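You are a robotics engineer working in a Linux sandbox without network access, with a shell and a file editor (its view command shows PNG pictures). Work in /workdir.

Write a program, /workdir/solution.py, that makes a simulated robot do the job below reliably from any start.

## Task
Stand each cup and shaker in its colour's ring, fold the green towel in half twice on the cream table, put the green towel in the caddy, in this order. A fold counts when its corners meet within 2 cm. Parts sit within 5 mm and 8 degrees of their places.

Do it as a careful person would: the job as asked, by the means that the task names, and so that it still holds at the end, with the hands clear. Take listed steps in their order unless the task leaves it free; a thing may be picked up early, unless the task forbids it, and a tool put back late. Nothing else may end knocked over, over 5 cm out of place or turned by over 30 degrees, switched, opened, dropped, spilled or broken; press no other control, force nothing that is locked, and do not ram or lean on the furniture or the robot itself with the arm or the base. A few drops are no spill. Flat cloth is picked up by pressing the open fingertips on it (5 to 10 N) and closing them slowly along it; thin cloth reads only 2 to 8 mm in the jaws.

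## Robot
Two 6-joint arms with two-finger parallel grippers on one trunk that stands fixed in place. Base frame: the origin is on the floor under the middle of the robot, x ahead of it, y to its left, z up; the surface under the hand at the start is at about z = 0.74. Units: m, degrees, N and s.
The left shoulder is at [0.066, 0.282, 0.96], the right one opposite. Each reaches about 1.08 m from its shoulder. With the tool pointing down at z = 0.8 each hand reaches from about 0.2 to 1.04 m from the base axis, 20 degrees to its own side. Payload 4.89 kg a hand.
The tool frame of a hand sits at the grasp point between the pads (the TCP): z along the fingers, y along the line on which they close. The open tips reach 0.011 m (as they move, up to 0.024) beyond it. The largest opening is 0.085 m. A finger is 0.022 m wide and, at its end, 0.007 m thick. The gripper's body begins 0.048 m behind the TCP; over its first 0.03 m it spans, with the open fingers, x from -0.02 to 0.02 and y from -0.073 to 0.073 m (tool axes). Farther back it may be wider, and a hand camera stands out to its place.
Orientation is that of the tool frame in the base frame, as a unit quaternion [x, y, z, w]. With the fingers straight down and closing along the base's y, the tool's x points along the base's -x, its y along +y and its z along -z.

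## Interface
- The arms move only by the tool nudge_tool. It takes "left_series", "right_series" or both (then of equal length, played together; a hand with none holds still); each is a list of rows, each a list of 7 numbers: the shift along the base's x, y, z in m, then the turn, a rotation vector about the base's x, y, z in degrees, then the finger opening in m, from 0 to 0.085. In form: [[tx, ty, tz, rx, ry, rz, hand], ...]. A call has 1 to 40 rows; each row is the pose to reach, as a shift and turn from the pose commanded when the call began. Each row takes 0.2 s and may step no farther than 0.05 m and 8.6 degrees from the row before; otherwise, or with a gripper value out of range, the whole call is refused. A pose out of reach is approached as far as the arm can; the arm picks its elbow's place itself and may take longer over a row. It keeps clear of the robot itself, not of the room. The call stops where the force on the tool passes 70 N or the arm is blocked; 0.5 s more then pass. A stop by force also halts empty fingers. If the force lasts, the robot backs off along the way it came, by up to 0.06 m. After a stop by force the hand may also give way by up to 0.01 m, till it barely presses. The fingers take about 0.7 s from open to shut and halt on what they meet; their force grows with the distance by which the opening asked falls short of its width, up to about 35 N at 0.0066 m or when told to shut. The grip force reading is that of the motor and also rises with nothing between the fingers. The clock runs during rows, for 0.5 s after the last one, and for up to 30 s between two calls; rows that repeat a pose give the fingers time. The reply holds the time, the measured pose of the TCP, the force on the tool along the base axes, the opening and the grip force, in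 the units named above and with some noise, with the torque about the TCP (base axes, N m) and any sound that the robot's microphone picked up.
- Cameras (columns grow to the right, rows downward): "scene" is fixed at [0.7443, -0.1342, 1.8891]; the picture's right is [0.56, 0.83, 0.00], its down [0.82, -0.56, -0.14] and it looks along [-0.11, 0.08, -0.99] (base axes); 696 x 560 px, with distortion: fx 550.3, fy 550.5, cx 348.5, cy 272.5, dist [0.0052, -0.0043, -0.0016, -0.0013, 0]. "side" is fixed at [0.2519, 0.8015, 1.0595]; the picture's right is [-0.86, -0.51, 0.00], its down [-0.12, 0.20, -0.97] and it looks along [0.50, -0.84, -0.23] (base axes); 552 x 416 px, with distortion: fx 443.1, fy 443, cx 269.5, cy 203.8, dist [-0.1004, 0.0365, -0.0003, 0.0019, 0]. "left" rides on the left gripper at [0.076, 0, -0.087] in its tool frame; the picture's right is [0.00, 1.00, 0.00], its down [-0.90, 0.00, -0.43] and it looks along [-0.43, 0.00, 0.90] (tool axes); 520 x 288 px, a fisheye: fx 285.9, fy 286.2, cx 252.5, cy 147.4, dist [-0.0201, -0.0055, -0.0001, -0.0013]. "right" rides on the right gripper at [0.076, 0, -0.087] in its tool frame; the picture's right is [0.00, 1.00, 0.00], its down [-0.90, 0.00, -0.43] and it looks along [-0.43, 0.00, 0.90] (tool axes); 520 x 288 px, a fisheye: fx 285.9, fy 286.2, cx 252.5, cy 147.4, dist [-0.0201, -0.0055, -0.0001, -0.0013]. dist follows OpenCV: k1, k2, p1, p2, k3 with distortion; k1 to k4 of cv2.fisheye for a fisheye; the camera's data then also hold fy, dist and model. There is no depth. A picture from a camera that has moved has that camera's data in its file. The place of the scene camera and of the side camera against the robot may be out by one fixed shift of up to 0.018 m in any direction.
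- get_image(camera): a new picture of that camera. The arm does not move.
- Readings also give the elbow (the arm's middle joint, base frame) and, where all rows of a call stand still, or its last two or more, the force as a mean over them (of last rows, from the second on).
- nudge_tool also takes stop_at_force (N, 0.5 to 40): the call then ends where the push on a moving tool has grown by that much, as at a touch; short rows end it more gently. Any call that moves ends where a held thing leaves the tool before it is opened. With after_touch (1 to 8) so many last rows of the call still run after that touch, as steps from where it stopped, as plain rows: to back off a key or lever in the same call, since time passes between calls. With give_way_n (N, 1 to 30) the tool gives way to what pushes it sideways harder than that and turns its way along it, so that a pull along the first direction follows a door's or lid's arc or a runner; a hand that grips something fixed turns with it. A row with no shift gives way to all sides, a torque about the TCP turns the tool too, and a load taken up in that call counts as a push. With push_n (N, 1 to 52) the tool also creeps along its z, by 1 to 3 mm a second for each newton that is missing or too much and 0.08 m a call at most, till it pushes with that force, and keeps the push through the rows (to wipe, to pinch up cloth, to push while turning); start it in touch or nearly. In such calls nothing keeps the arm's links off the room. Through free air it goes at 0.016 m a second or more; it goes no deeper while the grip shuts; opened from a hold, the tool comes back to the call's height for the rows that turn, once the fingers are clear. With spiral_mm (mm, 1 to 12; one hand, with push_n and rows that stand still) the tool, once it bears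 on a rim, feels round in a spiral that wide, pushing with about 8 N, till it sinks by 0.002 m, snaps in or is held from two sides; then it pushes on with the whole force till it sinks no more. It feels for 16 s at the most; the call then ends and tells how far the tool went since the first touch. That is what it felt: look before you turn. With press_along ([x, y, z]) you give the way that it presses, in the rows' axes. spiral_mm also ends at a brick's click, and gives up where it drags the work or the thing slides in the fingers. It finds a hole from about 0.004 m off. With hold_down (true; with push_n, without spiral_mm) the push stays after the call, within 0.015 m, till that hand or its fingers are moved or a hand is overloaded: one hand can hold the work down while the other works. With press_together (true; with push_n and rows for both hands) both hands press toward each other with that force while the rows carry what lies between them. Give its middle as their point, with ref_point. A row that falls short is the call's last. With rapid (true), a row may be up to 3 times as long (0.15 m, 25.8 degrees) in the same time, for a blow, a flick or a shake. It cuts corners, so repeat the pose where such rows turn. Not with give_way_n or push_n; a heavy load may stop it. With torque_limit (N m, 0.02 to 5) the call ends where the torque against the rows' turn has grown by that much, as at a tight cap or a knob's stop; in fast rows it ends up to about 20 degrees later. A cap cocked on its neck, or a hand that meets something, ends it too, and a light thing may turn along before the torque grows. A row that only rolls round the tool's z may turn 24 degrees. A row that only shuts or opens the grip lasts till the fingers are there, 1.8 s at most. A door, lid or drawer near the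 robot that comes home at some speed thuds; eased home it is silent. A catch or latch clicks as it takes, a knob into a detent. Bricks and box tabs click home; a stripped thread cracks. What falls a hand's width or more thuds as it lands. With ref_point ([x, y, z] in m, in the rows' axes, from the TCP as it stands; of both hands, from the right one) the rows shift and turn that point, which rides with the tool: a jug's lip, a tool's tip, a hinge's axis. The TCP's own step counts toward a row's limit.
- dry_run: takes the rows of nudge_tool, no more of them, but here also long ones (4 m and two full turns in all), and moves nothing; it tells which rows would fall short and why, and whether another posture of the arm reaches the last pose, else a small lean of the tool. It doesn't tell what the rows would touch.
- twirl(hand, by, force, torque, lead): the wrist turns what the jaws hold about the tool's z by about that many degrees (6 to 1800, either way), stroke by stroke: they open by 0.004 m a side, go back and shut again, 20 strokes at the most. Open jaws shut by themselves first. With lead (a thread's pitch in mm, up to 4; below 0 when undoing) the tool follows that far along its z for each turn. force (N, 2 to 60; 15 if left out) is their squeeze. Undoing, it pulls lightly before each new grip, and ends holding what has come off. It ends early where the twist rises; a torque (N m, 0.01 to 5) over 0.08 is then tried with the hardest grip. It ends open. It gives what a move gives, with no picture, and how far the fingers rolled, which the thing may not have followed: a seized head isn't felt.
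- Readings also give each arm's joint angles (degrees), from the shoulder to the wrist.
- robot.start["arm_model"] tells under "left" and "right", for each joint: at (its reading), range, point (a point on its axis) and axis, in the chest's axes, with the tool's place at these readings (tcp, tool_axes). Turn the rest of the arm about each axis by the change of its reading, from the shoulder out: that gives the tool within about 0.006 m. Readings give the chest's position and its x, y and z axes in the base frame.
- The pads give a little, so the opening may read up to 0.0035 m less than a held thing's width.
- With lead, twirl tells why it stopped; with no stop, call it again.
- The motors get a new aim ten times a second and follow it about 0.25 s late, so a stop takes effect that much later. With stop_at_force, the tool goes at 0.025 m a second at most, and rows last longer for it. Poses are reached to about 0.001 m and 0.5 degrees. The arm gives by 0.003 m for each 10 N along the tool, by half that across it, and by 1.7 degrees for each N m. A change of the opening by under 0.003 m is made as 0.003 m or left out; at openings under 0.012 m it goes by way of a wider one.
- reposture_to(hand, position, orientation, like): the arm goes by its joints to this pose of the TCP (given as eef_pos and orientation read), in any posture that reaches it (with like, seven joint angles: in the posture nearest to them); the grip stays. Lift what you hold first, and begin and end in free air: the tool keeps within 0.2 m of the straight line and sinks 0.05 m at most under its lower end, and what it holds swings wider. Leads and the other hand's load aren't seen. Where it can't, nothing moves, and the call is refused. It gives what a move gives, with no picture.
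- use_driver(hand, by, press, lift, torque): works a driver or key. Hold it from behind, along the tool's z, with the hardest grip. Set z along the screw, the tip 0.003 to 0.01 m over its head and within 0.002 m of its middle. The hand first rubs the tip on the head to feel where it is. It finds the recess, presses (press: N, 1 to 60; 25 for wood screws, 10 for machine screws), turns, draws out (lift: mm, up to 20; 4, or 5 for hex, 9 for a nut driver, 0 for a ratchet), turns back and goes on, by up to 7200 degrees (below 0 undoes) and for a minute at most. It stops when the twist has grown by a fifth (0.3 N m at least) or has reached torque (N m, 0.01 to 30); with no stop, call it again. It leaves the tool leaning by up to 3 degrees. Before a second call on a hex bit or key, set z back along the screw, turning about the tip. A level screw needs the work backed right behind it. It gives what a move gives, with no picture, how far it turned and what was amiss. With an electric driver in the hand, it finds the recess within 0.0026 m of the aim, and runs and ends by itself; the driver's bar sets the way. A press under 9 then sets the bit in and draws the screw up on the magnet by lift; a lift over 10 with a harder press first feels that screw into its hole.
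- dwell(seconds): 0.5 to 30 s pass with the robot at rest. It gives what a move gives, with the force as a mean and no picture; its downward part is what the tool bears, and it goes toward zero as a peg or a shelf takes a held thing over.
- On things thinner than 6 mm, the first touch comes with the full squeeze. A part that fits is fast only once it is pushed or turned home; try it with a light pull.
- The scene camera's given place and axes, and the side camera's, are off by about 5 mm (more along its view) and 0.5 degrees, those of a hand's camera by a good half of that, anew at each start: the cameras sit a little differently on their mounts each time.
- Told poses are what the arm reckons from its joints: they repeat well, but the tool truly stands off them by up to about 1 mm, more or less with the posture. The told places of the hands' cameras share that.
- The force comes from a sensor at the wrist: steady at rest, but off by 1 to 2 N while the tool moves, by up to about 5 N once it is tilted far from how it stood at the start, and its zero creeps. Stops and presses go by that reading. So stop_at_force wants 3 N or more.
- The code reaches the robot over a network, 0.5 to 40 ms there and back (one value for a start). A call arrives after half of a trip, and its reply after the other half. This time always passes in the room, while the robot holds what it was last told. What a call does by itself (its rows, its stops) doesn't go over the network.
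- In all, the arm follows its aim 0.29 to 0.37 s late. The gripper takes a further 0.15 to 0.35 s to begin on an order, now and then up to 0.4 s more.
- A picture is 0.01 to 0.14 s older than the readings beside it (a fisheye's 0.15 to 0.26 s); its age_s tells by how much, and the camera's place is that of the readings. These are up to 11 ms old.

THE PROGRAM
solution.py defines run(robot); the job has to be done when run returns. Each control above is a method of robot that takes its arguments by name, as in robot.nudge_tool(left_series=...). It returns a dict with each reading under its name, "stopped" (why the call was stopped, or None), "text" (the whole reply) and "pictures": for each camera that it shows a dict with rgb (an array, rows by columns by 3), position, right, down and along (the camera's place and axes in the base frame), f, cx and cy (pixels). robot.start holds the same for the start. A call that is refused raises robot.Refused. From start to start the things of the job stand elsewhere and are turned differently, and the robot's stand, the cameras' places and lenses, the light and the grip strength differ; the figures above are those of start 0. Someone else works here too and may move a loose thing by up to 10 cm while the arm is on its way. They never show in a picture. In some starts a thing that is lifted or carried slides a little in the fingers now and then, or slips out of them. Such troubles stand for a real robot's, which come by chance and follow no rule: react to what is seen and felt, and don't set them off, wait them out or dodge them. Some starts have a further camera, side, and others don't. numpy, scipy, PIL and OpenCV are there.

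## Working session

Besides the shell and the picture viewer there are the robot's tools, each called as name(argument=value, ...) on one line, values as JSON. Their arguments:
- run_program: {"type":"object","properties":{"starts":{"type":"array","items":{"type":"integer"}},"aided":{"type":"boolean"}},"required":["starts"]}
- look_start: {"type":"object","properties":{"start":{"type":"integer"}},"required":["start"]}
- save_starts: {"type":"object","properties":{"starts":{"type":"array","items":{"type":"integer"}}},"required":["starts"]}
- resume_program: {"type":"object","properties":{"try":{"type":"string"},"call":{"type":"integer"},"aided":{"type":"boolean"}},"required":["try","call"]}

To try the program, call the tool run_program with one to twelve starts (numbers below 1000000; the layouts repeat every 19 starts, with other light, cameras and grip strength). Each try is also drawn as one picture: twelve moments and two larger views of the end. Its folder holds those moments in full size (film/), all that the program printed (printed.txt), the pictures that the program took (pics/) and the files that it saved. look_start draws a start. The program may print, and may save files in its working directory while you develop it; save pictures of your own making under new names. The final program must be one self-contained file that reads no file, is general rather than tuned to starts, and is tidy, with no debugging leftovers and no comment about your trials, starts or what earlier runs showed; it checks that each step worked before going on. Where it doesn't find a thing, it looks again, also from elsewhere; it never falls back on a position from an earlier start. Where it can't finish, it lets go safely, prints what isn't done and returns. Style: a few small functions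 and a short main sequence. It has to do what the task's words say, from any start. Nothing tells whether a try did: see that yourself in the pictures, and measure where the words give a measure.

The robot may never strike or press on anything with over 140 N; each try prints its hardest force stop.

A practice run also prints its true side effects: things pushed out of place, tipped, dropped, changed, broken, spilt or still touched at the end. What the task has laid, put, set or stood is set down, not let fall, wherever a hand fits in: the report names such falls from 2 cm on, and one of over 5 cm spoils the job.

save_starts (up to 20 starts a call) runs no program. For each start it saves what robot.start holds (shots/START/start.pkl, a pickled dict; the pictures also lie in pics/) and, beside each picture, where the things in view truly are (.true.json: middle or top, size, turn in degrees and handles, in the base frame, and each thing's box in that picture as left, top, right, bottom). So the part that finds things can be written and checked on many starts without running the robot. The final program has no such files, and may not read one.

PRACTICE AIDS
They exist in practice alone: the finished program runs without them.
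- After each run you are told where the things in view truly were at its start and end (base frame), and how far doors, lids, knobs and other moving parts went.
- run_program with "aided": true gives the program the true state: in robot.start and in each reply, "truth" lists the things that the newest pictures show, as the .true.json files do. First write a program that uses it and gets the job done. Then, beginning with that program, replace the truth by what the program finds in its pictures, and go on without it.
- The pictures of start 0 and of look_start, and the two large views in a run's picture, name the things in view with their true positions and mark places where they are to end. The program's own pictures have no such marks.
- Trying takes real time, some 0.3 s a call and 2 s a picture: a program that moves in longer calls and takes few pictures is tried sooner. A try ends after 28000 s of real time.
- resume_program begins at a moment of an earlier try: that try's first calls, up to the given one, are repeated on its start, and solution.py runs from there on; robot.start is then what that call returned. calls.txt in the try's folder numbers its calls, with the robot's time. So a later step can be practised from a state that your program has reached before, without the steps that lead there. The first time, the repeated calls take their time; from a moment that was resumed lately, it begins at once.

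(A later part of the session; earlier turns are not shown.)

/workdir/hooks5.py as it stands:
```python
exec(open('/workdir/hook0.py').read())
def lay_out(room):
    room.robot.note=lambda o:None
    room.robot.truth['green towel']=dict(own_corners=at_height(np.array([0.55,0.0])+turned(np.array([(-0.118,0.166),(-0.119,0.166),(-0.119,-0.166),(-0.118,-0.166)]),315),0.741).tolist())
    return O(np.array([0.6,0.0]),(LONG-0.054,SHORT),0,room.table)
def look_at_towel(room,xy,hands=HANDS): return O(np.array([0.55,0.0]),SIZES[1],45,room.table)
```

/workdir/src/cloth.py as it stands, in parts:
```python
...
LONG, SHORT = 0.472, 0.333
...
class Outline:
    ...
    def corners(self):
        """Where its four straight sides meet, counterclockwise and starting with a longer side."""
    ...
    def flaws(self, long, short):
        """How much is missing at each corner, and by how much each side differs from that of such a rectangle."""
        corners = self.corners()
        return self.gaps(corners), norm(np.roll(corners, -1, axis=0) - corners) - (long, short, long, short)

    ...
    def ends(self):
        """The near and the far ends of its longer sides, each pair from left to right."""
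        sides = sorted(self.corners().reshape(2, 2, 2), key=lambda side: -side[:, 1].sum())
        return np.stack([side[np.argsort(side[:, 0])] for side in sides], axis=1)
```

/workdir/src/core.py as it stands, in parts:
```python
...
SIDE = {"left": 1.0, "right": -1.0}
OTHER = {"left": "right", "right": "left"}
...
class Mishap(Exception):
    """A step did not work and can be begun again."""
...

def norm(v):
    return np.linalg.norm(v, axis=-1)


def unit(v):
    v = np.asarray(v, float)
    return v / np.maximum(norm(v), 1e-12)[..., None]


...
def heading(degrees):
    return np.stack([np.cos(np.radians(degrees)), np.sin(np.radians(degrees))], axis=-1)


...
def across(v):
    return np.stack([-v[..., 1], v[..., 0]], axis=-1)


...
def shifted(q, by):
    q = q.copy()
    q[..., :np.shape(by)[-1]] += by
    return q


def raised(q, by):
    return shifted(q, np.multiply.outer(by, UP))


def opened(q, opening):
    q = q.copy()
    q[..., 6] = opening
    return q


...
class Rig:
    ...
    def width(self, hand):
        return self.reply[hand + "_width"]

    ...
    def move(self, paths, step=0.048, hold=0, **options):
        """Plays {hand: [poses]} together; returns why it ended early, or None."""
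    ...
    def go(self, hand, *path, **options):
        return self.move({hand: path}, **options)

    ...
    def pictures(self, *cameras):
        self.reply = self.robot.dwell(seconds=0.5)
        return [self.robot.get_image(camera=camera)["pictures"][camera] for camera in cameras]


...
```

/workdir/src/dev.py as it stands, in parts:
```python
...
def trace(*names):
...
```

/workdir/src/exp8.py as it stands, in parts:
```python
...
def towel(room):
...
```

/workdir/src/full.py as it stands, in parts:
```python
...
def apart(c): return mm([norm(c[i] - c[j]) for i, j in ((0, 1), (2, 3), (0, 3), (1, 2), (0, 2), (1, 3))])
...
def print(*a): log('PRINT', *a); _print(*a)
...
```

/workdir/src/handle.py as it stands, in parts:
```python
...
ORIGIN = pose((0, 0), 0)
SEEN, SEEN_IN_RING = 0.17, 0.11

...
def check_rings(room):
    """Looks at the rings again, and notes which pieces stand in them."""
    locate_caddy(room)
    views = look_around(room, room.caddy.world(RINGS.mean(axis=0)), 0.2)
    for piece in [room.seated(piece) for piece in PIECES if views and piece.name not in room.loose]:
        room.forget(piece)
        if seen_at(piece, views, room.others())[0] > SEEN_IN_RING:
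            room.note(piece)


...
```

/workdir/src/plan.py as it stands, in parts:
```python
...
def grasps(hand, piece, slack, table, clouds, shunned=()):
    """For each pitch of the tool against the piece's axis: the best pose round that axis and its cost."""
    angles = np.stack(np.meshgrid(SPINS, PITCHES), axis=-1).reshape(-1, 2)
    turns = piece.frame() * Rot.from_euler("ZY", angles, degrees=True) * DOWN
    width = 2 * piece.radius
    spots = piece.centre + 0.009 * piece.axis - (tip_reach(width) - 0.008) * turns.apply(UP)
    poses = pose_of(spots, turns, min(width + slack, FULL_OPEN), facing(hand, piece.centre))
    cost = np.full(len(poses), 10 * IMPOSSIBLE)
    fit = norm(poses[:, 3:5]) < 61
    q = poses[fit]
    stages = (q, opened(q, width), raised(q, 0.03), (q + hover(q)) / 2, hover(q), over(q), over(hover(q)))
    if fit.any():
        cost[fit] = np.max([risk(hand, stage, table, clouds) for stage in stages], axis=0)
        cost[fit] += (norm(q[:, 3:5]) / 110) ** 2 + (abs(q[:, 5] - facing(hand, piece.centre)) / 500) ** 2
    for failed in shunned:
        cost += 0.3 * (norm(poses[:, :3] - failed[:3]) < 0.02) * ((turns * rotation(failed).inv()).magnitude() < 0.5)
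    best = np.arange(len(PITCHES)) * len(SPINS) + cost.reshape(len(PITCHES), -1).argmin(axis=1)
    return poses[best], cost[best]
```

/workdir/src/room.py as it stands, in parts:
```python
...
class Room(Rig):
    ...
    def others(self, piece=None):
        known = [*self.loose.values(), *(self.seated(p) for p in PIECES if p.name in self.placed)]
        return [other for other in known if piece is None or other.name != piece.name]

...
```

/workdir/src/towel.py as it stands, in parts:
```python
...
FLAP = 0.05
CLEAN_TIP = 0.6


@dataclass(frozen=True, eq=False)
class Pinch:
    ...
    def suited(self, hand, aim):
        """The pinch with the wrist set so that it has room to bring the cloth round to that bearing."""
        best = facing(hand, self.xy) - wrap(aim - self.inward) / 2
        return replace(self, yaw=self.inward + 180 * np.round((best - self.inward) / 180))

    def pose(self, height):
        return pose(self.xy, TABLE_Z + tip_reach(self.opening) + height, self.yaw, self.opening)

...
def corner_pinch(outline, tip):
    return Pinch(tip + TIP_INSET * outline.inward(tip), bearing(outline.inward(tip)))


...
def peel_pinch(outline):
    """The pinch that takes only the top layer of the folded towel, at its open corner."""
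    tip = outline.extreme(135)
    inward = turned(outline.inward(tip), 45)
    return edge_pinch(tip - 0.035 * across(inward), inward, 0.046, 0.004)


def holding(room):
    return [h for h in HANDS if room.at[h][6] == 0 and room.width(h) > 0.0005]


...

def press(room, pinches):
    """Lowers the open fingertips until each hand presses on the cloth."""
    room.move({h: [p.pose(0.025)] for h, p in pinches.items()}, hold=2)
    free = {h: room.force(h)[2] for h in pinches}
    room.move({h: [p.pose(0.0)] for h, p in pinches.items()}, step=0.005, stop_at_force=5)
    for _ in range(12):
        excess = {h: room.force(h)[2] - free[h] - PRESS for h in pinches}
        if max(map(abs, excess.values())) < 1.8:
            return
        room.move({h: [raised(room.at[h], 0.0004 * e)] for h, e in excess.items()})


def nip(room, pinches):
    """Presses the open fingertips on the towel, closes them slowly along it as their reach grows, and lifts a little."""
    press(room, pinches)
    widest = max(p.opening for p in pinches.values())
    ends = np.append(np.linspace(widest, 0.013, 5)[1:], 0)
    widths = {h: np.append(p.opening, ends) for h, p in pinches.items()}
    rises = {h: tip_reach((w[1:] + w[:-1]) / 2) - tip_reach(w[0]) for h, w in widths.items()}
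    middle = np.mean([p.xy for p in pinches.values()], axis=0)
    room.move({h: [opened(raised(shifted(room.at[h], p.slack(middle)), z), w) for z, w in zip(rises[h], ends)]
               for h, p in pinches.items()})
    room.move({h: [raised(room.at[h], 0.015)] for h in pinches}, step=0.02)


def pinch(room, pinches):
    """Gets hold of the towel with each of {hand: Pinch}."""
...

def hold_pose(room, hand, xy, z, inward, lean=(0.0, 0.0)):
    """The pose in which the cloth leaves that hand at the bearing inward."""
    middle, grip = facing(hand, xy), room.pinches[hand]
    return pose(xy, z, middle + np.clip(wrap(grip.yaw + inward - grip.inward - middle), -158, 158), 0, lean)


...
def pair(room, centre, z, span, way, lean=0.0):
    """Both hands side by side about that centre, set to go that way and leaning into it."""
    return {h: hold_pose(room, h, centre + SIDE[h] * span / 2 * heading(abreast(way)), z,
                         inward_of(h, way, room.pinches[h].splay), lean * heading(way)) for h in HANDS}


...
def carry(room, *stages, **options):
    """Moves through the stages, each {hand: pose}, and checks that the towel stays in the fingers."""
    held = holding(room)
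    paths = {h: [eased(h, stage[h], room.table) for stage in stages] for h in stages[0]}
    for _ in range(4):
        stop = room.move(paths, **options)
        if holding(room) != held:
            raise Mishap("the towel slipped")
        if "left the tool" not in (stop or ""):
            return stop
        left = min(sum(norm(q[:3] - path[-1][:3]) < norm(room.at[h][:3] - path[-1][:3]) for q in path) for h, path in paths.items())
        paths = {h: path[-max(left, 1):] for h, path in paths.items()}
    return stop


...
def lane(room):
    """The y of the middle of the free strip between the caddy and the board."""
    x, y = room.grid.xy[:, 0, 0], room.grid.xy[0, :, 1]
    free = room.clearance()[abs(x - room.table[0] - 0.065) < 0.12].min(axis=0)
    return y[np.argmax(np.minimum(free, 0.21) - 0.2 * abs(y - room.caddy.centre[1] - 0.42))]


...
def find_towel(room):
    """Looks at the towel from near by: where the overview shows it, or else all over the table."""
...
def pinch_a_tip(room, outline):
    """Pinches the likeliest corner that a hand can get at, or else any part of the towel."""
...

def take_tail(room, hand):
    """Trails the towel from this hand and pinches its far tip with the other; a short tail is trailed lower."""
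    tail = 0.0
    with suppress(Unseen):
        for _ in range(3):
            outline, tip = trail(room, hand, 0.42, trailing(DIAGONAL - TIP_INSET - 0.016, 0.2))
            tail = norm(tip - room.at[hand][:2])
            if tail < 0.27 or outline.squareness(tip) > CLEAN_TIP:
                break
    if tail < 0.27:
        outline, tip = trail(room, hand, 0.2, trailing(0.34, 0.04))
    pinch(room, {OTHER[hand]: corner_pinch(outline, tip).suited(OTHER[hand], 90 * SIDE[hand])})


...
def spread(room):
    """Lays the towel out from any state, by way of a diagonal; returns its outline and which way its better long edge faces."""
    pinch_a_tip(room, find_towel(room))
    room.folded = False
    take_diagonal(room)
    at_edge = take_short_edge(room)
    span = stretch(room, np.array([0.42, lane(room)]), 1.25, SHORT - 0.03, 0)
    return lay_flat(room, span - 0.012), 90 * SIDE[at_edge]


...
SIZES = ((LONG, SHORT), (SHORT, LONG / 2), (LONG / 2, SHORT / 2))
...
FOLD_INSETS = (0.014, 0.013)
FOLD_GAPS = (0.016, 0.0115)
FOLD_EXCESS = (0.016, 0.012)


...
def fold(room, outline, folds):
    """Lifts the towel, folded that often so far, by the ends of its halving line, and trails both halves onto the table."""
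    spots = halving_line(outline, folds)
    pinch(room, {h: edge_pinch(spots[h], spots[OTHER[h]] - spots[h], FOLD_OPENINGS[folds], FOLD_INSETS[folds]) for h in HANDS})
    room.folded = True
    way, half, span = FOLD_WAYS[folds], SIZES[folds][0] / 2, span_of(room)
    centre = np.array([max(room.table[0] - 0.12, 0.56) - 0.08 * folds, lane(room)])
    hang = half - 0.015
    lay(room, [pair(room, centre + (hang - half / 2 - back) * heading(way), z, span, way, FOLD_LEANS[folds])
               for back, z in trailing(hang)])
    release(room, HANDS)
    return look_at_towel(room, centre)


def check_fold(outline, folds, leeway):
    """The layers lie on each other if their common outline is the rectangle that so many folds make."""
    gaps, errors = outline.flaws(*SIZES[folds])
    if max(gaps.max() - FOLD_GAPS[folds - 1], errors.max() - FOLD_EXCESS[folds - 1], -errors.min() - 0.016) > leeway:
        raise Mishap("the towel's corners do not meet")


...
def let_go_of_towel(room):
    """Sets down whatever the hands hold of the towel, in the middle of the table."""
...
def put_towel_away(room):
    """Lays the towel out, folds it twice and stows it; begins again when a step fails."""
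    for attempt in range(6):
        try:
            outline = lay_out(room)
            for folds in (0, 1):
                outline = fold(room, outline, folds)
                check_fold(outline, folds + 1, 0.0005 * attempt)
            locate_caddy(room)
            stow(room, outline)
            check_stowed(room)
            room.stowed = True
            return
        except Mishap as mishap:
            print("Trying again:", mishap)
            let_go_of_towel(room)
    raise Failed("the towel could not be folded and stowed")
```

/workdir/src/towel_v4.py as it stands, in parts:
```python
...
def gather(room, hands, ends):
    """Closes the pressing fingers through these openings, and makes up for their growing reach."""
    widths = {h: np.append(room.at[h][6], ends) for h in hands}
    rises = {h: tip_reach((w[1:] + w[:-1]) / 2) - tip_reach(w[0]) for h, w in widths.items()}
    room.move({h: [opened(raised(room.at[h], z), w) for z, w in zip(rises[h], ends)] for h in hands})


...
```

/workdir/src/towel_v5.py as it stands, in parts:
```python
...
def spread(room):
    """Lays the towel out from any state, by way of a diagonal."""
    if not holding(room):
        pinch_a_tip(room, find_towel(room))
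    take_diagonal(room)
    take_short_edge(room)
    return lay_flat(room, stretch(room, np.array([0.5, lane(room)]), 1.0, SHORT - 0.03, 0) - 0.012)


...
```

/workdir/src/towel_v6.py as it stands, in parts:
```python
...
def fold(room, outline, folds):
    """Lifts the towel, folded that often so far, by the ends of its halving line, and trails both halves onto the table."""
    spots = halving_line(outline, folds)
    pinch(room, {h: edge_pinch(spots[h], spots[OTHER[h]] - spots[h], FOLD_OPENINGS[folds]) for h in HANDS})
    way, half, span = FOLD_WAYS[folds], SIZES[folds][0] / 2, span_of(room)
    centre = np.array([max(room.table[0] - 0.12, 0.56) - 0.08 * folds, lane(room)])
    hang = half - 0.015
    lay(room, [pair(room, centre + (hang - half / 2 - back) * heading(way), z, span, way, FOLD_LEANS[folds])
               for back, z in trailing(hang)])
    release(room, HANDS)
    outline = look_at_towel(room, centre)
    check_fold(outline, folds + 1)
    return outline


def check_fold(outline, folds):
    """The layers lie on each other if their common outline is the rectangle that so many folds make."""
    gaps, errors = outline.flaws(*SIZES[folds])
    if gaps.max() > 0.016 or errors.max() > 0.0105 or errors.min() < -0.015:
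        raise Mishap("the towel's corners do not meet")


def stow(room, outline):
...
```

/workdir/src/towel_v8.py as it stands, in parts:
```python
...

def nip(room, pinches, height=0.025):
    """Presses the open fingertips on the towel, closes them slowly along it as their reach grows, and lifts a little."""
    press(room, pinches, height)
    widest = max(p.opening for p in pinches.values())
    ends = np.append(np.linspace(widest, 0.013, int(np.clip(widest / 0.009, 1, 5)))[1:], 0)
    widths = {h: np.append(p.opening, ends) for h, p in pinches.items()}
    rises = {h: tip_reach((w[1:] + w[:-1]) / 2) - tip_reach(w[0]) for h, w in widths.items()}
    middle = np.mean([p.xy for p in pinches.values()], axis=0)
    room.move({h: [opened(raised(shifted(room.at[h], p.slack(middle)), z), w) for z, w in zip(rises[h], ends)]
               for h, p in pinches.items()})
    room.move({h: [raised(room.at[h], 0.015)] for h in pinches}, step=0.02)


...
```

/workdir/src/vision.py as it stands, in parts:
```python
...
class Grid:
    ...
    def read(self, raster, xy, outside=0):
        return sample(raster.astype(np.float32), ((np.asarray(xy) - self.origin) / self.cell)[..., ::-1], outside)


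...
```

```bash
cd /workdir && cp src/towel.py src/towel_v9.py && cp src/handle.py src/handle_v2.py && python3 - <<'EOF'
def edit(p,*pairs):
    s=open(p).read()
    for a,b in pairs:
        assert s.count(a)==1,(p,a,s.count(a))
        s=s.replace(a,b)
    open(p,'w').write(s)
edit('src/core.py',('''def norm(v):''','''class Slip(Mishap):
    """A hand has lost the towel."""


def norm(v):'''))
edit('src/plan.py',("cost += 0.3 * (norm(","cost += (norm("))
edit('src/handle.py',("SEEN, SEEN_IN_RING = 0.17, 0.11","SEEN, SEEN_IN_RING, EMPTY_RING = 0.17, 0.11, 0.16"),
 ("room.others())[0] > SEEN_IN_RING:","room.others())[0] > EMPTY_RING / len(views):"))
edit('src/towel.py',
("CLEAN_TIP = 0.6\n","CLEAN_TIP = 0.6\nTOP_LAYER_OPENING = 0.036\nTWO_LAYERS = 0.0033\n"),
("inward, 0.046, 0.004)","inward, TOP_LAYER_OPENING, 0.009)"),
('''def press(room, pinches):
    """Lowers the open fingertips until each hand presses on the cloth."""
    room.move({h: [p.pose(0.025)]''','''def press(room, pinches, height):
    """Lowers the open fingertips from that height until each hand presses on the cloth."""
    room.move({h: [p.pose(height)]'''),
("def nip(room, pinches):","def nip(room, pinches, height=0.025):"),
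("    press(room, pinches)\n","    press(room, pinches, height)\n"),
("0.013, 5)[1:], 0)","0.013, int(np.clip(widest / 0.009, 1, 5)))[1:], 0)"),
('''def hold_pose(''','''def take_both_layers(room, hand):
    """Pinches the held pleat again at its foot for as long as the jaws tell of only one layer."""
    grip = room.pinches[hand]
    for opening, further in ((0.018, 0.0), (0.021, 0.008), (grip.opening, 0.0)):
        if room.width(hand) < TWO_LAYERS:
            room.go(hand, raised(room.at[hand], -0.007))
            nip(room, {hand: replace(grip, xy=grip.xy + further * heading(grip.inward), opening=opening)}, 0.009)


def hold_pose('''),
('raise Mishap("the towel slipped")','raise Slip("the towel slipped")'),
('''def take_tail(room, hand):
    """Trails the towel from this hand and pinches its far tip with the other; a short tail is trailed lower."""''',
'''def take_tail(room, hand, doubled):
    """Trails the towel from this hand and pinches its far tip with the other: only the top layer, if it hangs doubled."""'''),
('''    pinch(room, {OTHER[hand]: corner_pinch(outline, tip).suited(OTHER[hand], 90 * SIDE[hand])})''',
'''    grip = corner_pinch(outline, tip).suited(OTHER[hand], 90 * SIDE[hand])
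    pinch(room, {OTHER[hand]: replace(grip, opening=TOP_LAYER_OPENING) if doubled or tail < 0.27 else grip})'''),
('''    for _ in range(4):
        take_tail(room, hand)''','''    for turn in range(5):
        take_tail(room, hand, turn > 1)'''),
('''    pinch_a_tip(room, find_towel(room))
''','''    if not holding(room):
        pinch_a_tip(room, find_towel(room))
'''),
("FOLD_GAPS = (0.016, 0.0115)\nFOLD_EXCESS = (0.016, 0.012)\n","PATIENCE = 1000\n"),
('''    room.folded = True
''','''    room.folded = True
    if folds:
        take_both_layers(room, "left")
'''),
('''def check_fold(outline, folds, leeway):
    """The layers lie on each other if their common outline is the rectangle that so many folds make."""
    gaps, errors = outline.flaws(*SIZES[folds])
    if max(gaps.max() - FOLD_GAPS[folds - 1], errors.max() - FOLD_EXCESS[folds - 1], -errors.min() - 0.016) > leeway:
''','''def check_fold(outline, folds):
    """The layers lie on each other if their outline is the rectangle that so many folds make, above all where the corners gather."""
    gaps, errors = outline.flaws(*SIZES[folds])
    near, far = (max(outline.corners(), key=lambda corner: corner @ heading(way)) for way in (135, 45))
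    staggered = folds == 2 and (outline.gaps(near) > 0.0115 or norm(far - near) > SHORT / 2 + 0.014)
    if staggered or gaps.max() > 0.022 or abs(errors).max() > 0.018:
'''),
('''    for attempt in range(6):
        try:''','''    begun = room.reply["t"]
    while room.reply["t"] < begun + PATIENCE:
        try:'''),
("check_fold(outline, folds + 1, 0.0005 * attempt)","check_fold(outline, folds + 1)"),
('''            print("Trying again:", mishap)
            let_go_of_towel(room)''','''            print("Trying again:", mishap)
            if room.folded or not isinstance(mishap, Slip):
                let_go_of_towel(room)'''),
)
EOF
cat > src/exp20.py <<'EOF'

CUT[0] = 2950
trace('unroll')
TOP_LAYER_OPENING = (0.034, 0.040)[START % 2]
_flat = lies_flat
def lies_flat(outline, gap):
    r = _flat(outline, gap); near, far = outline.ends(); c = tc3(ROOM[0])
    log('STATE 0', bool(r), 'gaps', mm(outline.gaps(np.vstack([near, far]))), 'w', mm([norm(a - b) - SHORT for a, b in (near, near + LONG / 2 * unit(far - near))]), 'len', mm(norm(far - near) - LONG), 'true', apart(c), 'z', mm(c[:, 2] - 0.741)); return r
LAYERS = []; FOLDS = [None]; COUNT = [0]; STATE = [None]
_turn2 = turn_abreast
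def turn_abreast(room, goal):
    _turn2(room, goal)
    if TAG[0].endswith('/fold') and FOLDS[0] == 0:
        c = tc3(room); LAYERS[:] = sorted(([0, 3], [1, 2]), key=lambda e: -c[e, :2].mean(0) @ heading(315))
_fold = fold
def fold(room, outline, folds):
    FOLDS[0] = folds
    if folds:
        c0 = tc3(room)[:, :2]; n = heading(315); low, top = [sorted(e, key=lambda i: c0[i] @ across(n)) for e in LAYERS]
        STATE[0] = c0, low, top, unit(c0[top[1]] - c0[top[0]])
    try: return _fold(room, outline, folds)
    finally: FOLDS[0] = None
_nip = nip
def nip(room, P, *a):
    _nip(room, P, *a); w = {h[0]: round(1e3 * room.width(h), 1) for h in P}; p = list(P.values())[0]
    if FOLDS[0] == 1:
        c0, low, top, u = STATE[0]; room.pictures('scene', 'left'); c = tc3(room)[:, :2]
        log('RATCHET', mm(p.opening), 'inset', mm([(p.xy - c0[e].mean(0)) @ -across(u) for e in (top, low)]), w, np.ravel([mm((c[e] - c0[e]) @ u * (1, -1)) for e in (top, low)]).tolist())
    elif 'take_tail' in TAG[0] or 'pinch_a_tip' in TAG[0]: log('AGAIN', TAG[0].split('/')[-2], mm(p.opening), w, 't', round(time.time() - _T0))
_edge = take_short_edge
def take_short_edge(room):
    hand = _edge(room); COUNT[0] += 1
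    if COUNT[0] == 1 and START % 4 == 3:
        turn_abreast(room, pair(room, np.array([0.42, lane(room)]), 1.25, 0.24, 0)); room.grip([OTHER[hand]], 0.02); room.grip([OTHER[hand]], 0.0)
        room.go(OTHER[hand], shifted(opened(room.at[OTHER[hand]], 0.03), (0, 0.05 * SIDE[OTHER[hand]]))); room.grip([OTHER[hand]], 0.0)
        raise Slip('simulated')
    return hand
def stow(room, outline):
    log('TOWEL folded', apart(tc3(room)), 't', round(time.time() - _T0)); raise Mishap('forced')
def locate_caddy(room, _f=locate_caddy):
    if room.caddy is None: _f(room)
EOF
sed -i 's/ room.grip(\[OTHER\[hand\]\], 0.02); room.grip(\[OTHER\[hand\]\], 0.0)$/ room.grip([OTHER[hand]], 0.03)/' src/exp20.py
./build.sh core vision pieces caddy move plan room handle cloth towel main dev full only exp20 && cat hook0.py && timeout 120 python3 t_fake.py 3 "$(cat hooks5.py)
PATIENCE=100"; tail -30 /tmp/fake_start3/log.txt | cut -c1-200; grep -E "RATCHET|STATE|PRINT" /tmp/fake_start3/log.txt | head
```

```text
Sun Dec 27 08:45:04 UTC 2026
import time
_play=Rig.play; BAD=[]
def play(s,hands,rows,options):
    for i,h in enumerate(hands):
        c,rad,reach,roll=arm_shape(h,rows[:,i]); x,y,z=np.moveaxis(c-at_height(s.table,TABLE_Z),-1,0); wall=(np.minimum(0.4-x,y+0.6)-rad).min()
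        if wall<0.005 or reach.min()<0.002 or reach.max()>0.66 or roll.max()>168: BAD.append('%s %s wall %.3f reach %.3f %.3f roll %.0f %s'%(TAG[0][-30:],h,wall,reach.min(),reach.max(),roll.max(),np.round(rows[-1,i],2)))
    return _play(s,hands,rows,options)
Rig.play=play
Room.look=lambda s,*c:[View(s.robot.start['pictures']['scene'],s.white['scene'])]
Caddy.fitted=lambda s,v:(s,1.0)
def locate_caddy(room):
    room.overview(); room.caddy=Caddy(room.table+(0.065,-0.39),0.0); room.rings=dict(zip([p.name for p in PIECES],[0,1,2,3,7,6,5,4])); look_around(room,room.caddy.world(RINGS.mean(0)),0.25,[0])
class O(Outline):
    def __init__(s, centre, size, yaw, table):
        s.grid=grid=Grid(table, TABLE_HALF+0.02, 0.002); xy=turned(grid.xy-centre,-yaw)
        s.mask=(abs(xy)<np.array(size)/2).all(-1).astype(np.uint8); s.green=(s.mask*(abs((xy[...,0]+0.02)%0.08-0.02)>0.004)).astype(np.float32)
        c=max(cv2.findContours(s.mask,cv2.RETR_EXTERNAL,cv2.CHAIN_APPROX_NONE)[0],key=cv2.contourArea); s.rim=grid.xy[c[:,0,1],c[:,0,0]]; s.points=grid.xy[s.mask>0]; s.area=len(s.points)*4e-6; s.centre=s.points.mean(0)
Trying again: the towel's corners do not meet
Trying again: the towel's corners do not meet
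Stopped: the towel could not be folded and stowed
Not done: the red cup is not in its ring; the yellow cup is not in its ring; the blue cup is not in its ring; the orange cup is not in its ring; the purple shaker is not in its ring; the green shaker is not in its ring; the black shaker is not in its ring; the white shaker is not in its ring; the towel is not folded and in the caddy
#225 nudge t=178.1 real=1   | l [0.47548528 0.07451473 0.73252803] F[0.0, 0.0, 0.0] w0.0530
#226 nudge t=178.8 real=1   | l [0.47548528 0.07451473 0.72972803] F[0.0, 0.0, 0.0] w0.0530
#227 nudge t=179.5 real=1   | l [0.47548528 0.07451473 0.72692803] F[0.0, 0.0, 0.0] w0.0530
#228 nudge t=181.0 real=1   | l [0.47548528 0.07451473 0.73085596] F[0.0, 0.0, 0.0] w0.0020
#229 nudge t=181.7 real=1   | l [0.47548528 0.07451473 0.74585596] F[0.0, 0.0, 0.0] w0.0020
#230 dwell t=181.7 real=1 {'seconds': 0.5}  | l [0.47548528 0.07451473 0.74585596] F[0.0, 0.0, 0.0] w0.0020 | r [ 0.62451474 -0.07451473  0.74585596] F[0.0, 0.0, 0.0] w0.0020
#231 pic scene T/fold [[0.741, -0.062, 0.746], [0.825, -0.203, 0.746], [0.761, -0.186, 0.793], [0.697, -0.008, 0.741]] 0.22
#232 pic left T/fold [[0.741, -0.062, 0.746], [0.825, -0.203, 0.746], [0.761, -0.186, 0.793], [0.697, -0.008, 0.741]] 0.22
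RATCHET 53 inset [14, 13] {'l': 2.0} [0, 0, 0, 0]
#233 nudge t=182.6 real=1   | l [0.47548528 0.07451473 0.82573635] F[0.0, 0.0, 0.0] w0.0020 | r [ 0.62451474 -0.07451473  0.82573635] F[0.0, 0.0, 0.0] w0.0020
#234 nudge t=185.5 real=1   | l [0.2985042  0.01537974 0.94573635] F[0.0, 0.0, 0.0] w0.0020 | r [ 0.2985042  -0.19537974  0.94573635] F[0.0, 0.0, 0.0] w0.0020
#235 dwell t=185.5 real=1 {'seconds': 0.5}  | l [0.2985042  0.01537974 0.94573635] F[0.0, 0.0, 0.0] w0.0020 | r [ 0.2985042  -0.19537974  0.94573635] F[0.0, 0.0, 0.0] w0.0020
#236 pic scene T/fold [[0.741, -0.062, 0.746], [0.825, -0.203, 0.746], [0.761, -0.186, 0.793], [0.697, -0.008, 0.741]] 0.22
NOTE hang [[285, 291, -205], [285, 292, -205], [50, 57, -205], [51, 56, -205]]
#237 dwell t=185.5 real=1 {'seconds': 0.5}  | l [0.2985042  0.01537974 0.94573635] F[0.0, 0.0, 0.0] w0.0020 | r [ 0.2985042  -0.19537974  0.94573635] F[0.0, 0.0, 0.0] w0.0020
#238 nudge t=188.8 real=1   | l [0.54825    0.01537974 0.77523635] F[0.0, 0.0, 0.0] w0.0020 | r [ 0.54825    -0.19537974  0.77523635] F[0.0, 0.0, 0.0] w0.0020
#239 dwell t=188.8 real=1 {'seconds': 0.5}  | l [0.54825    0.01537974 0.77523635] F[0.0, 0.0, 0.0] w0.0020 | r [ 0.54825    -0.19537974  0.77523635] F[0.0, 0.0, 0.0] w0.0020
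#240 pic scene T/fold [[0.741, -0.062, 0.746], [0.825, -0.203, 0.746], [0.761, -0.186, 0.793], [0.697, -0.008, 0.741]] 0.22
#241 pic left T/fold [[0.741, -0.062, 0.746], [0.825, -0.203, 0.746], [0.761, -0.186, 0.793], [0.697, -0.008, 0.741]] 0.22
#242 pic right T/fold [[0.741, -0.062, 0.746], [0.825, -0.203, 0.746], [0.761, -0.186, 0.793], [0.697, -0.008, 0.741]] 0.22
NOTE laid [[36, 291, 0], [35, 292, 0], [-200, 57, 0], [-199, 56, 0]] [60.0, 0.0] [60.0, 0.0]
#243 nudge t=189.5 real=1   | l [0.54825    0.01537974 0.77523635] F[0.0, 0.0, 0.0] w0.0200 | r [ 0.54825    -0.19537974  0.77523635] F[0.0, 0.0, 0.0] w0.0200
#244 nudge t=192.0 real=1   | l [0.59155127 0.01537974 0.905     ] F[0.0, 0.0, 0.0] w0.0200 | r [ 0.59155127 -0.19537974  0.905     ] F[0.0, 0.0, 0.0] w0.0200
STATE 2 T area 2.00 [1, 1, 1, 1] [97, 70, 97, 70] true [1, 1, 332, 332, 332, 332] z [0, 0, 0, 0]
PRINT Trying again: the towel's corners do not meet
== T/let_go_of_towel  
PRINT Stopped: the towel could not be folded and stowed
== T/let_go_of_towel  
#245 nudge t=196.3 real=1   | l [0.42 0.36 1.  ] F[0.0, 0.0, 0.0] w0.0850 | r [ 0.42 -0.44  1.  ] F[0.0, 0.0, 0.0] w0.0850
PRINT Not done: the red cup is not in its ring; the yellow cup is not in its ring; the blue cup is not in its ring; the orange cup is not in its ring; the purple shaker is not in its ring; the green s
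STATE 1 T area 1.00 [1, 1, 1, 1] [0, 1, 0, 1] true [1, 1, 332, 332, 332, 332] z [0, 0, 0, 0]
RATCHET 53 inset [14, 13] {'l': 2.0, 'r': 2.0} [0, 0, 0, 0]
RATCHET 18 inset [14, 13] {'l': 2.0} [0, 0, 0, 0]
RATCHET 21 inset [22, 21] {'l': 2.0} [0, 0, 0, 0]
RATCHET 53 inset [14, 13] {'l': 2.0} [0, 0, 0, 0]
STATE 2 T area 2.00 [1, 1, 1, 1] [97, 70, 97, 70] true [1, 1, 332, 332, 332, 332] z [0, 0, 0, 0]
PRINT Trying again: the towel's corners do not meet
STATE 1 T area 1.00 [1, 1, 1, 1] [0, 1, 0, 1] true [1, 1, 332, 332, 332, 332] z [0, 0, 0, 0]
RATCHET 53 inset [14, 13] {'l': 2.0, 'r': 2.0} [0, 0, 0, 0]
RATCHET 18 inset [14, 13] {'l': 2.0} [0, 0, 0, 0]
```

```bash
cd /workdir; ls; ls src; cat src/exp20.py; tail -60 solution.py
```

```text
build.sh
calib011.pkl
claim
cr.py
crop.py
f2.py
f2b.py
f2c.py
f2d.py
f2e.py
f2f.py
f2g.py
final_v1.py
head.py
hook0.py
hook9.py
hookn.py
hookp.py
hookq.py
hookr.py
hooks.py
hooks2.py
hooks3.py
hooks4.py
hooks5.py
hookt.py
last.sh
lib.py
mont.py
off.py
pc.py
pics
pm.py
pm2.py
pp.py
pp2.py
r16.py
runs
shots
shots.py
sm.sh
solution.py
src
start0
starts.py
sumlog.py
t_197.py
t_199.py
t_acc.py
t_cad.py
t_cell.py
t_close.py
t_close2.py
t_col.py
t_crop.py
t_crop2.py
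t_dbg.py
t_dims.py
t_dims2.py
t_edge.py
t_end.py
t_f2.py
t_fake.py
t_find.py
t_find2.py
t_find3.py
t_fing.py
t_flat.py
t_hand.py
t_hand2.py
t_hollow.py
t_hue.py
t_m.py
t_mid.py
t_o.py
t_pin.py
t_plan.py
t_prof.py
t_reach.py
t_rej.py
t_rel.py
t_ring.py
t_s9.py
t_seat.py
t_skew.py
t_spine.py
t_start.py
t_stripe.py
t_table.py
t_tail.py
t_time.py
t_trail.py
t_v9.py
t_width.py
t_x.py
truth.txt
tu.py
tw.py
v
zc.py
caddy.py
cloth.py
cloth_old.py
cloth_v3.py
cloth_v4.py
cloth_v5.py
cloth_v6.py
cloth_v7.py
core.py
dev.py
exp1.py
exp10.py
exp11.py
exp12.py
exp13.py
exp14.py
exp15.py
exp16.py
exp17.py
exp18.py
exp19.py
exp2.py
exp20.py
exp3.py
exp4.py
exp5.py
exp6.py
exp7.py
exp8.py
exp9.py
full.py
handle.py
handle_v1.py
handle_v2.py
main.py
move.py
only.py
p1.py
p2.py
p3.py
p4.py
p5.py
pieces.py
pieces_v1.py
plan.py
px.py
res.py
room.py
room_v1.py
towel.py
towel_old.py
towel_v2.py
towel_v3.py
towel_v4.py
towel_v5.py
towel_v6.py
towel_v7.py
towel_v8.py
towel_v9.py
tr.py
vision.py

CUT[0] = 2950
trace('unroll')
TOP_LAYER_OPENING = (0.034, 0.040)[START % 2]
_flat = lies_flat
def lies_flat(outline, gap):
    r = _flat(outline, gap); near, far = outline.ends(); c = tc3(ROOM[0])
    log('STATE 0', bool(r), 'gaps', mm(outline.gaps(np.vstack([near, far]))), 'w', mm([norm(a - b) - SHORT for a, b in (near, near + LONG / 2 * unit(far - near))]), 'len', mm(norm(far - near) - LONG), 'true', apart(c), 'z', mm(c[:, 2] - 0.741)); return r
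LAYERS = []; FOLDS = [None]; COUNT = [0]; STATE = [None]
_turn2 = turn_abreast
def turn_abreast(room, goal):
    _turn2(room, goal)
    if TAG[0].endswith('/fold') and FOLDS[0] == 0:
        c = tc3(room); LAYERS[:] = sorted(([0, 3], [1, 2]), key=lambda e: -c[e, :2].mean(0) @ heading(315))
_fold = fold
def fold(room, outline, folds):
    FOLDS[0] = folds
    if folds:
        c0 = tc3(room)[:, :2]; n = heading(315); low, top = [sorted(e, key=lambda i: c0[i] @ across(n)) for e in LAYERS]
        STATE[0] = c0, low, top, unit(c0[top[1]] - c0[top[0]])
    try: return _fold(room, outline, folds)
    finally: FOLDS[0] = None
_nip = nip
def nip(room, P, *a):
    _nip(room, P, *a); w = {h[0]: round(1e3 * room.width(h), 1) for h in P}; p = list(P.values())[0]
    if FOLDS[0] == 1:
        c0, low, top, u = STATE[0]; room.pictures('scene', 'left'); c = tc3(room)[:, :2]
        log('RATCHET', mm(p.opening), 'inset', mm([(p.xy - c0[e].mean(0)) @ -across(u) for e in (top, low)]), w, np.ravel([mm((c[e] - c0[e]) @ u * (1, -1)) for e in (top, low)]).tolist())
    elif 'take_tail' in TAG[0] or 'pinch_a_tip' in TAG[0]: log('AGAIN', TAG[0].split('/')[-2], mm(p.opening), w, 't', round(time.time() - _T0))
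_edge = take_short_edge
def take_short_edge(room):
    hand = _edge(room); COUNT[0] += 1
    if COUNT[0] == 1 and START % 4 == 3:
        turn_abreast(room, pair(room, np.array([0.42, lane(room)]), 1.25, 0.24, 0)); room.grip([OTHER[hand]], 0.03)
        room.go(OTHER[hand], shifted(opened(room.at[OTHER[hand]], 0.03), (0, 0.05 * SIDE[OTHER[hand]]))); room.grip([OTHER[hand]], 0.0)
        raise Slip('simulated')
    return hand
def stow(room, outline):
    log('TOWEL folded', apart(tc3(room)), 't', round(time.time() - _T0)); raise Mishap('forced')
def locate_caddy(room, _f=locate_caddy):
    if room.caddy is None: _f(room)
    _note(s, p); log('NOTED', _short(p), p.name in s.placed)
Room.note = note
def put_towel_away(room):
    tag('T'); _away(room); log('TOWEL DONE', apart(tc3(room)), mm(tc3(room) - tc3(room).mean(0)))
def run(robot):
    try: _run(robot); AFTER(ROOM[0])
    except Enough: log('ENOUGH')
def AFTER(room): pass

def stand_pieces(room):
    tag('P'); room.overview(); locate_caddy(room)
def check_rings(room): pass
_outline_in = outline_in
def outline_in(room, views, *a):
    t = room.robot.truth.get('herb shaker')
    if t:
        c = np.array(t['centre']); P = [Piece('green', 'cup', c + d, UP) for d in (0.004 * UP, -0.004 * UP)] if c[2] > 0.775 else [Piece('green', 'cup', c, a) for a in np.eye(3)[:2]]
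        views = [v.without([p.cloud() for p in P]) for v in views]
    return _outline_in(room, views, *a)

CUT[0] = 2950
trace('unroll')
TOP_LAYER_OPENING = (0.034, 0.040)[START % 2]
_flat = lies_flat
def lies_flat(outline, gap):
    r = _flat(outline, gap); near, far = outline.ends(); c = tc3(ROOM[0])
    log('STATE 0', bool(r), 'gaps', mm(outline.gaps(np.vstack([near, far]))), 'w', mm([norm(a - b) - SHORT for a, b in (near, near + LONG / 2 * unit(far - near))]), 'len', mm(norm(far - near) - LONG), 'true', apart(c), 'z', mm(c[:, 2] - 0.741)); return r
LAYERS = []; FOLDS = [None]; COUNT = [0]; STATE = [None]
_turn2 = turn_abreast
def turn_abreast(room, goal):
    _turn2(room, goal)
    if TAG[0].endswith('/fold') and FOLDS[0] == 0:
        c = tc3(room); LAYERS[:] = sorted(([0, 3], [1, 2]), key=lambda e: -c[e, :2].mean(0) @ heading(315))
_fold = fold
def fold(room, outline, folds):
    FOLDS[0] = folds
    if folds:
        c0 = tc3(room)[:, :2]; n = heading(315); low, top = [sorted(e, key=lambda i: c0[i] @ across(n)) for e in LAYERS]
        STATE[0] = c0, low, top, unit(c0[top[1]] - c0[top[0]])
    try: return _fold(room, outline, folds)
    finally: FOLDS[0] = None
_nip = nip
def nip(room, P, *a):
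    _nip(room, P, *a); w = {h[0]: round(1e3 * room.width(h), 1) for h in P}; p = list(P.values())[0]
    if FOLDS[0] == 1:
        c0, low, top, u = STATE[0]; room.pictures('scene', 'left'); c = tc3(room)[:, :2]
        log('RATCHET', mm(p.opening), 'inset', mm([(p.xy - c0[e].mean(0)) @ -across(u) for e in (top, low)]), w, np.ravel([mm((c[e] - c0[e]) @ u * (1, -1)) for e in (top, low)]).tolist())
    elif 'take_tail' in TAG[0] or 'pinch_a_tip' in TAG[0]: log('AGAIN', TAG[0].split('/')[-2], mm(p.opening), w, 't', round(time.time() - _T0))
_edge = take_short_edge
def take_short_edge(room):
    hand = _edge(room); COUNT[0] += 1
    if COUNT[0] == 1 and START % 4 == 3:
        turn_abreast(room, pair(room, np.array([0.42, lane(room)]), 1.25, 0.24, 0)); room.grip([OTHER[hand]], 0.03)
        room.go(OTHER[hand], shifted(opened(room.at[OTHER[hand]], 0.03), (0, 0.05 * SIDE[OTHER[hand]]))); room.grip([OTHER[hand]], 0.0)
        raise Slip('simulated')
    return hand
def stow(room, outline):
    log('TOWEL folded', apart(tc3(room)), 't', round(time.time() - _T0)); raise Mishap('forced')
def locate_caddy(room, _f=locate_caddy):
    if room.caddy is None: _f(room)
```

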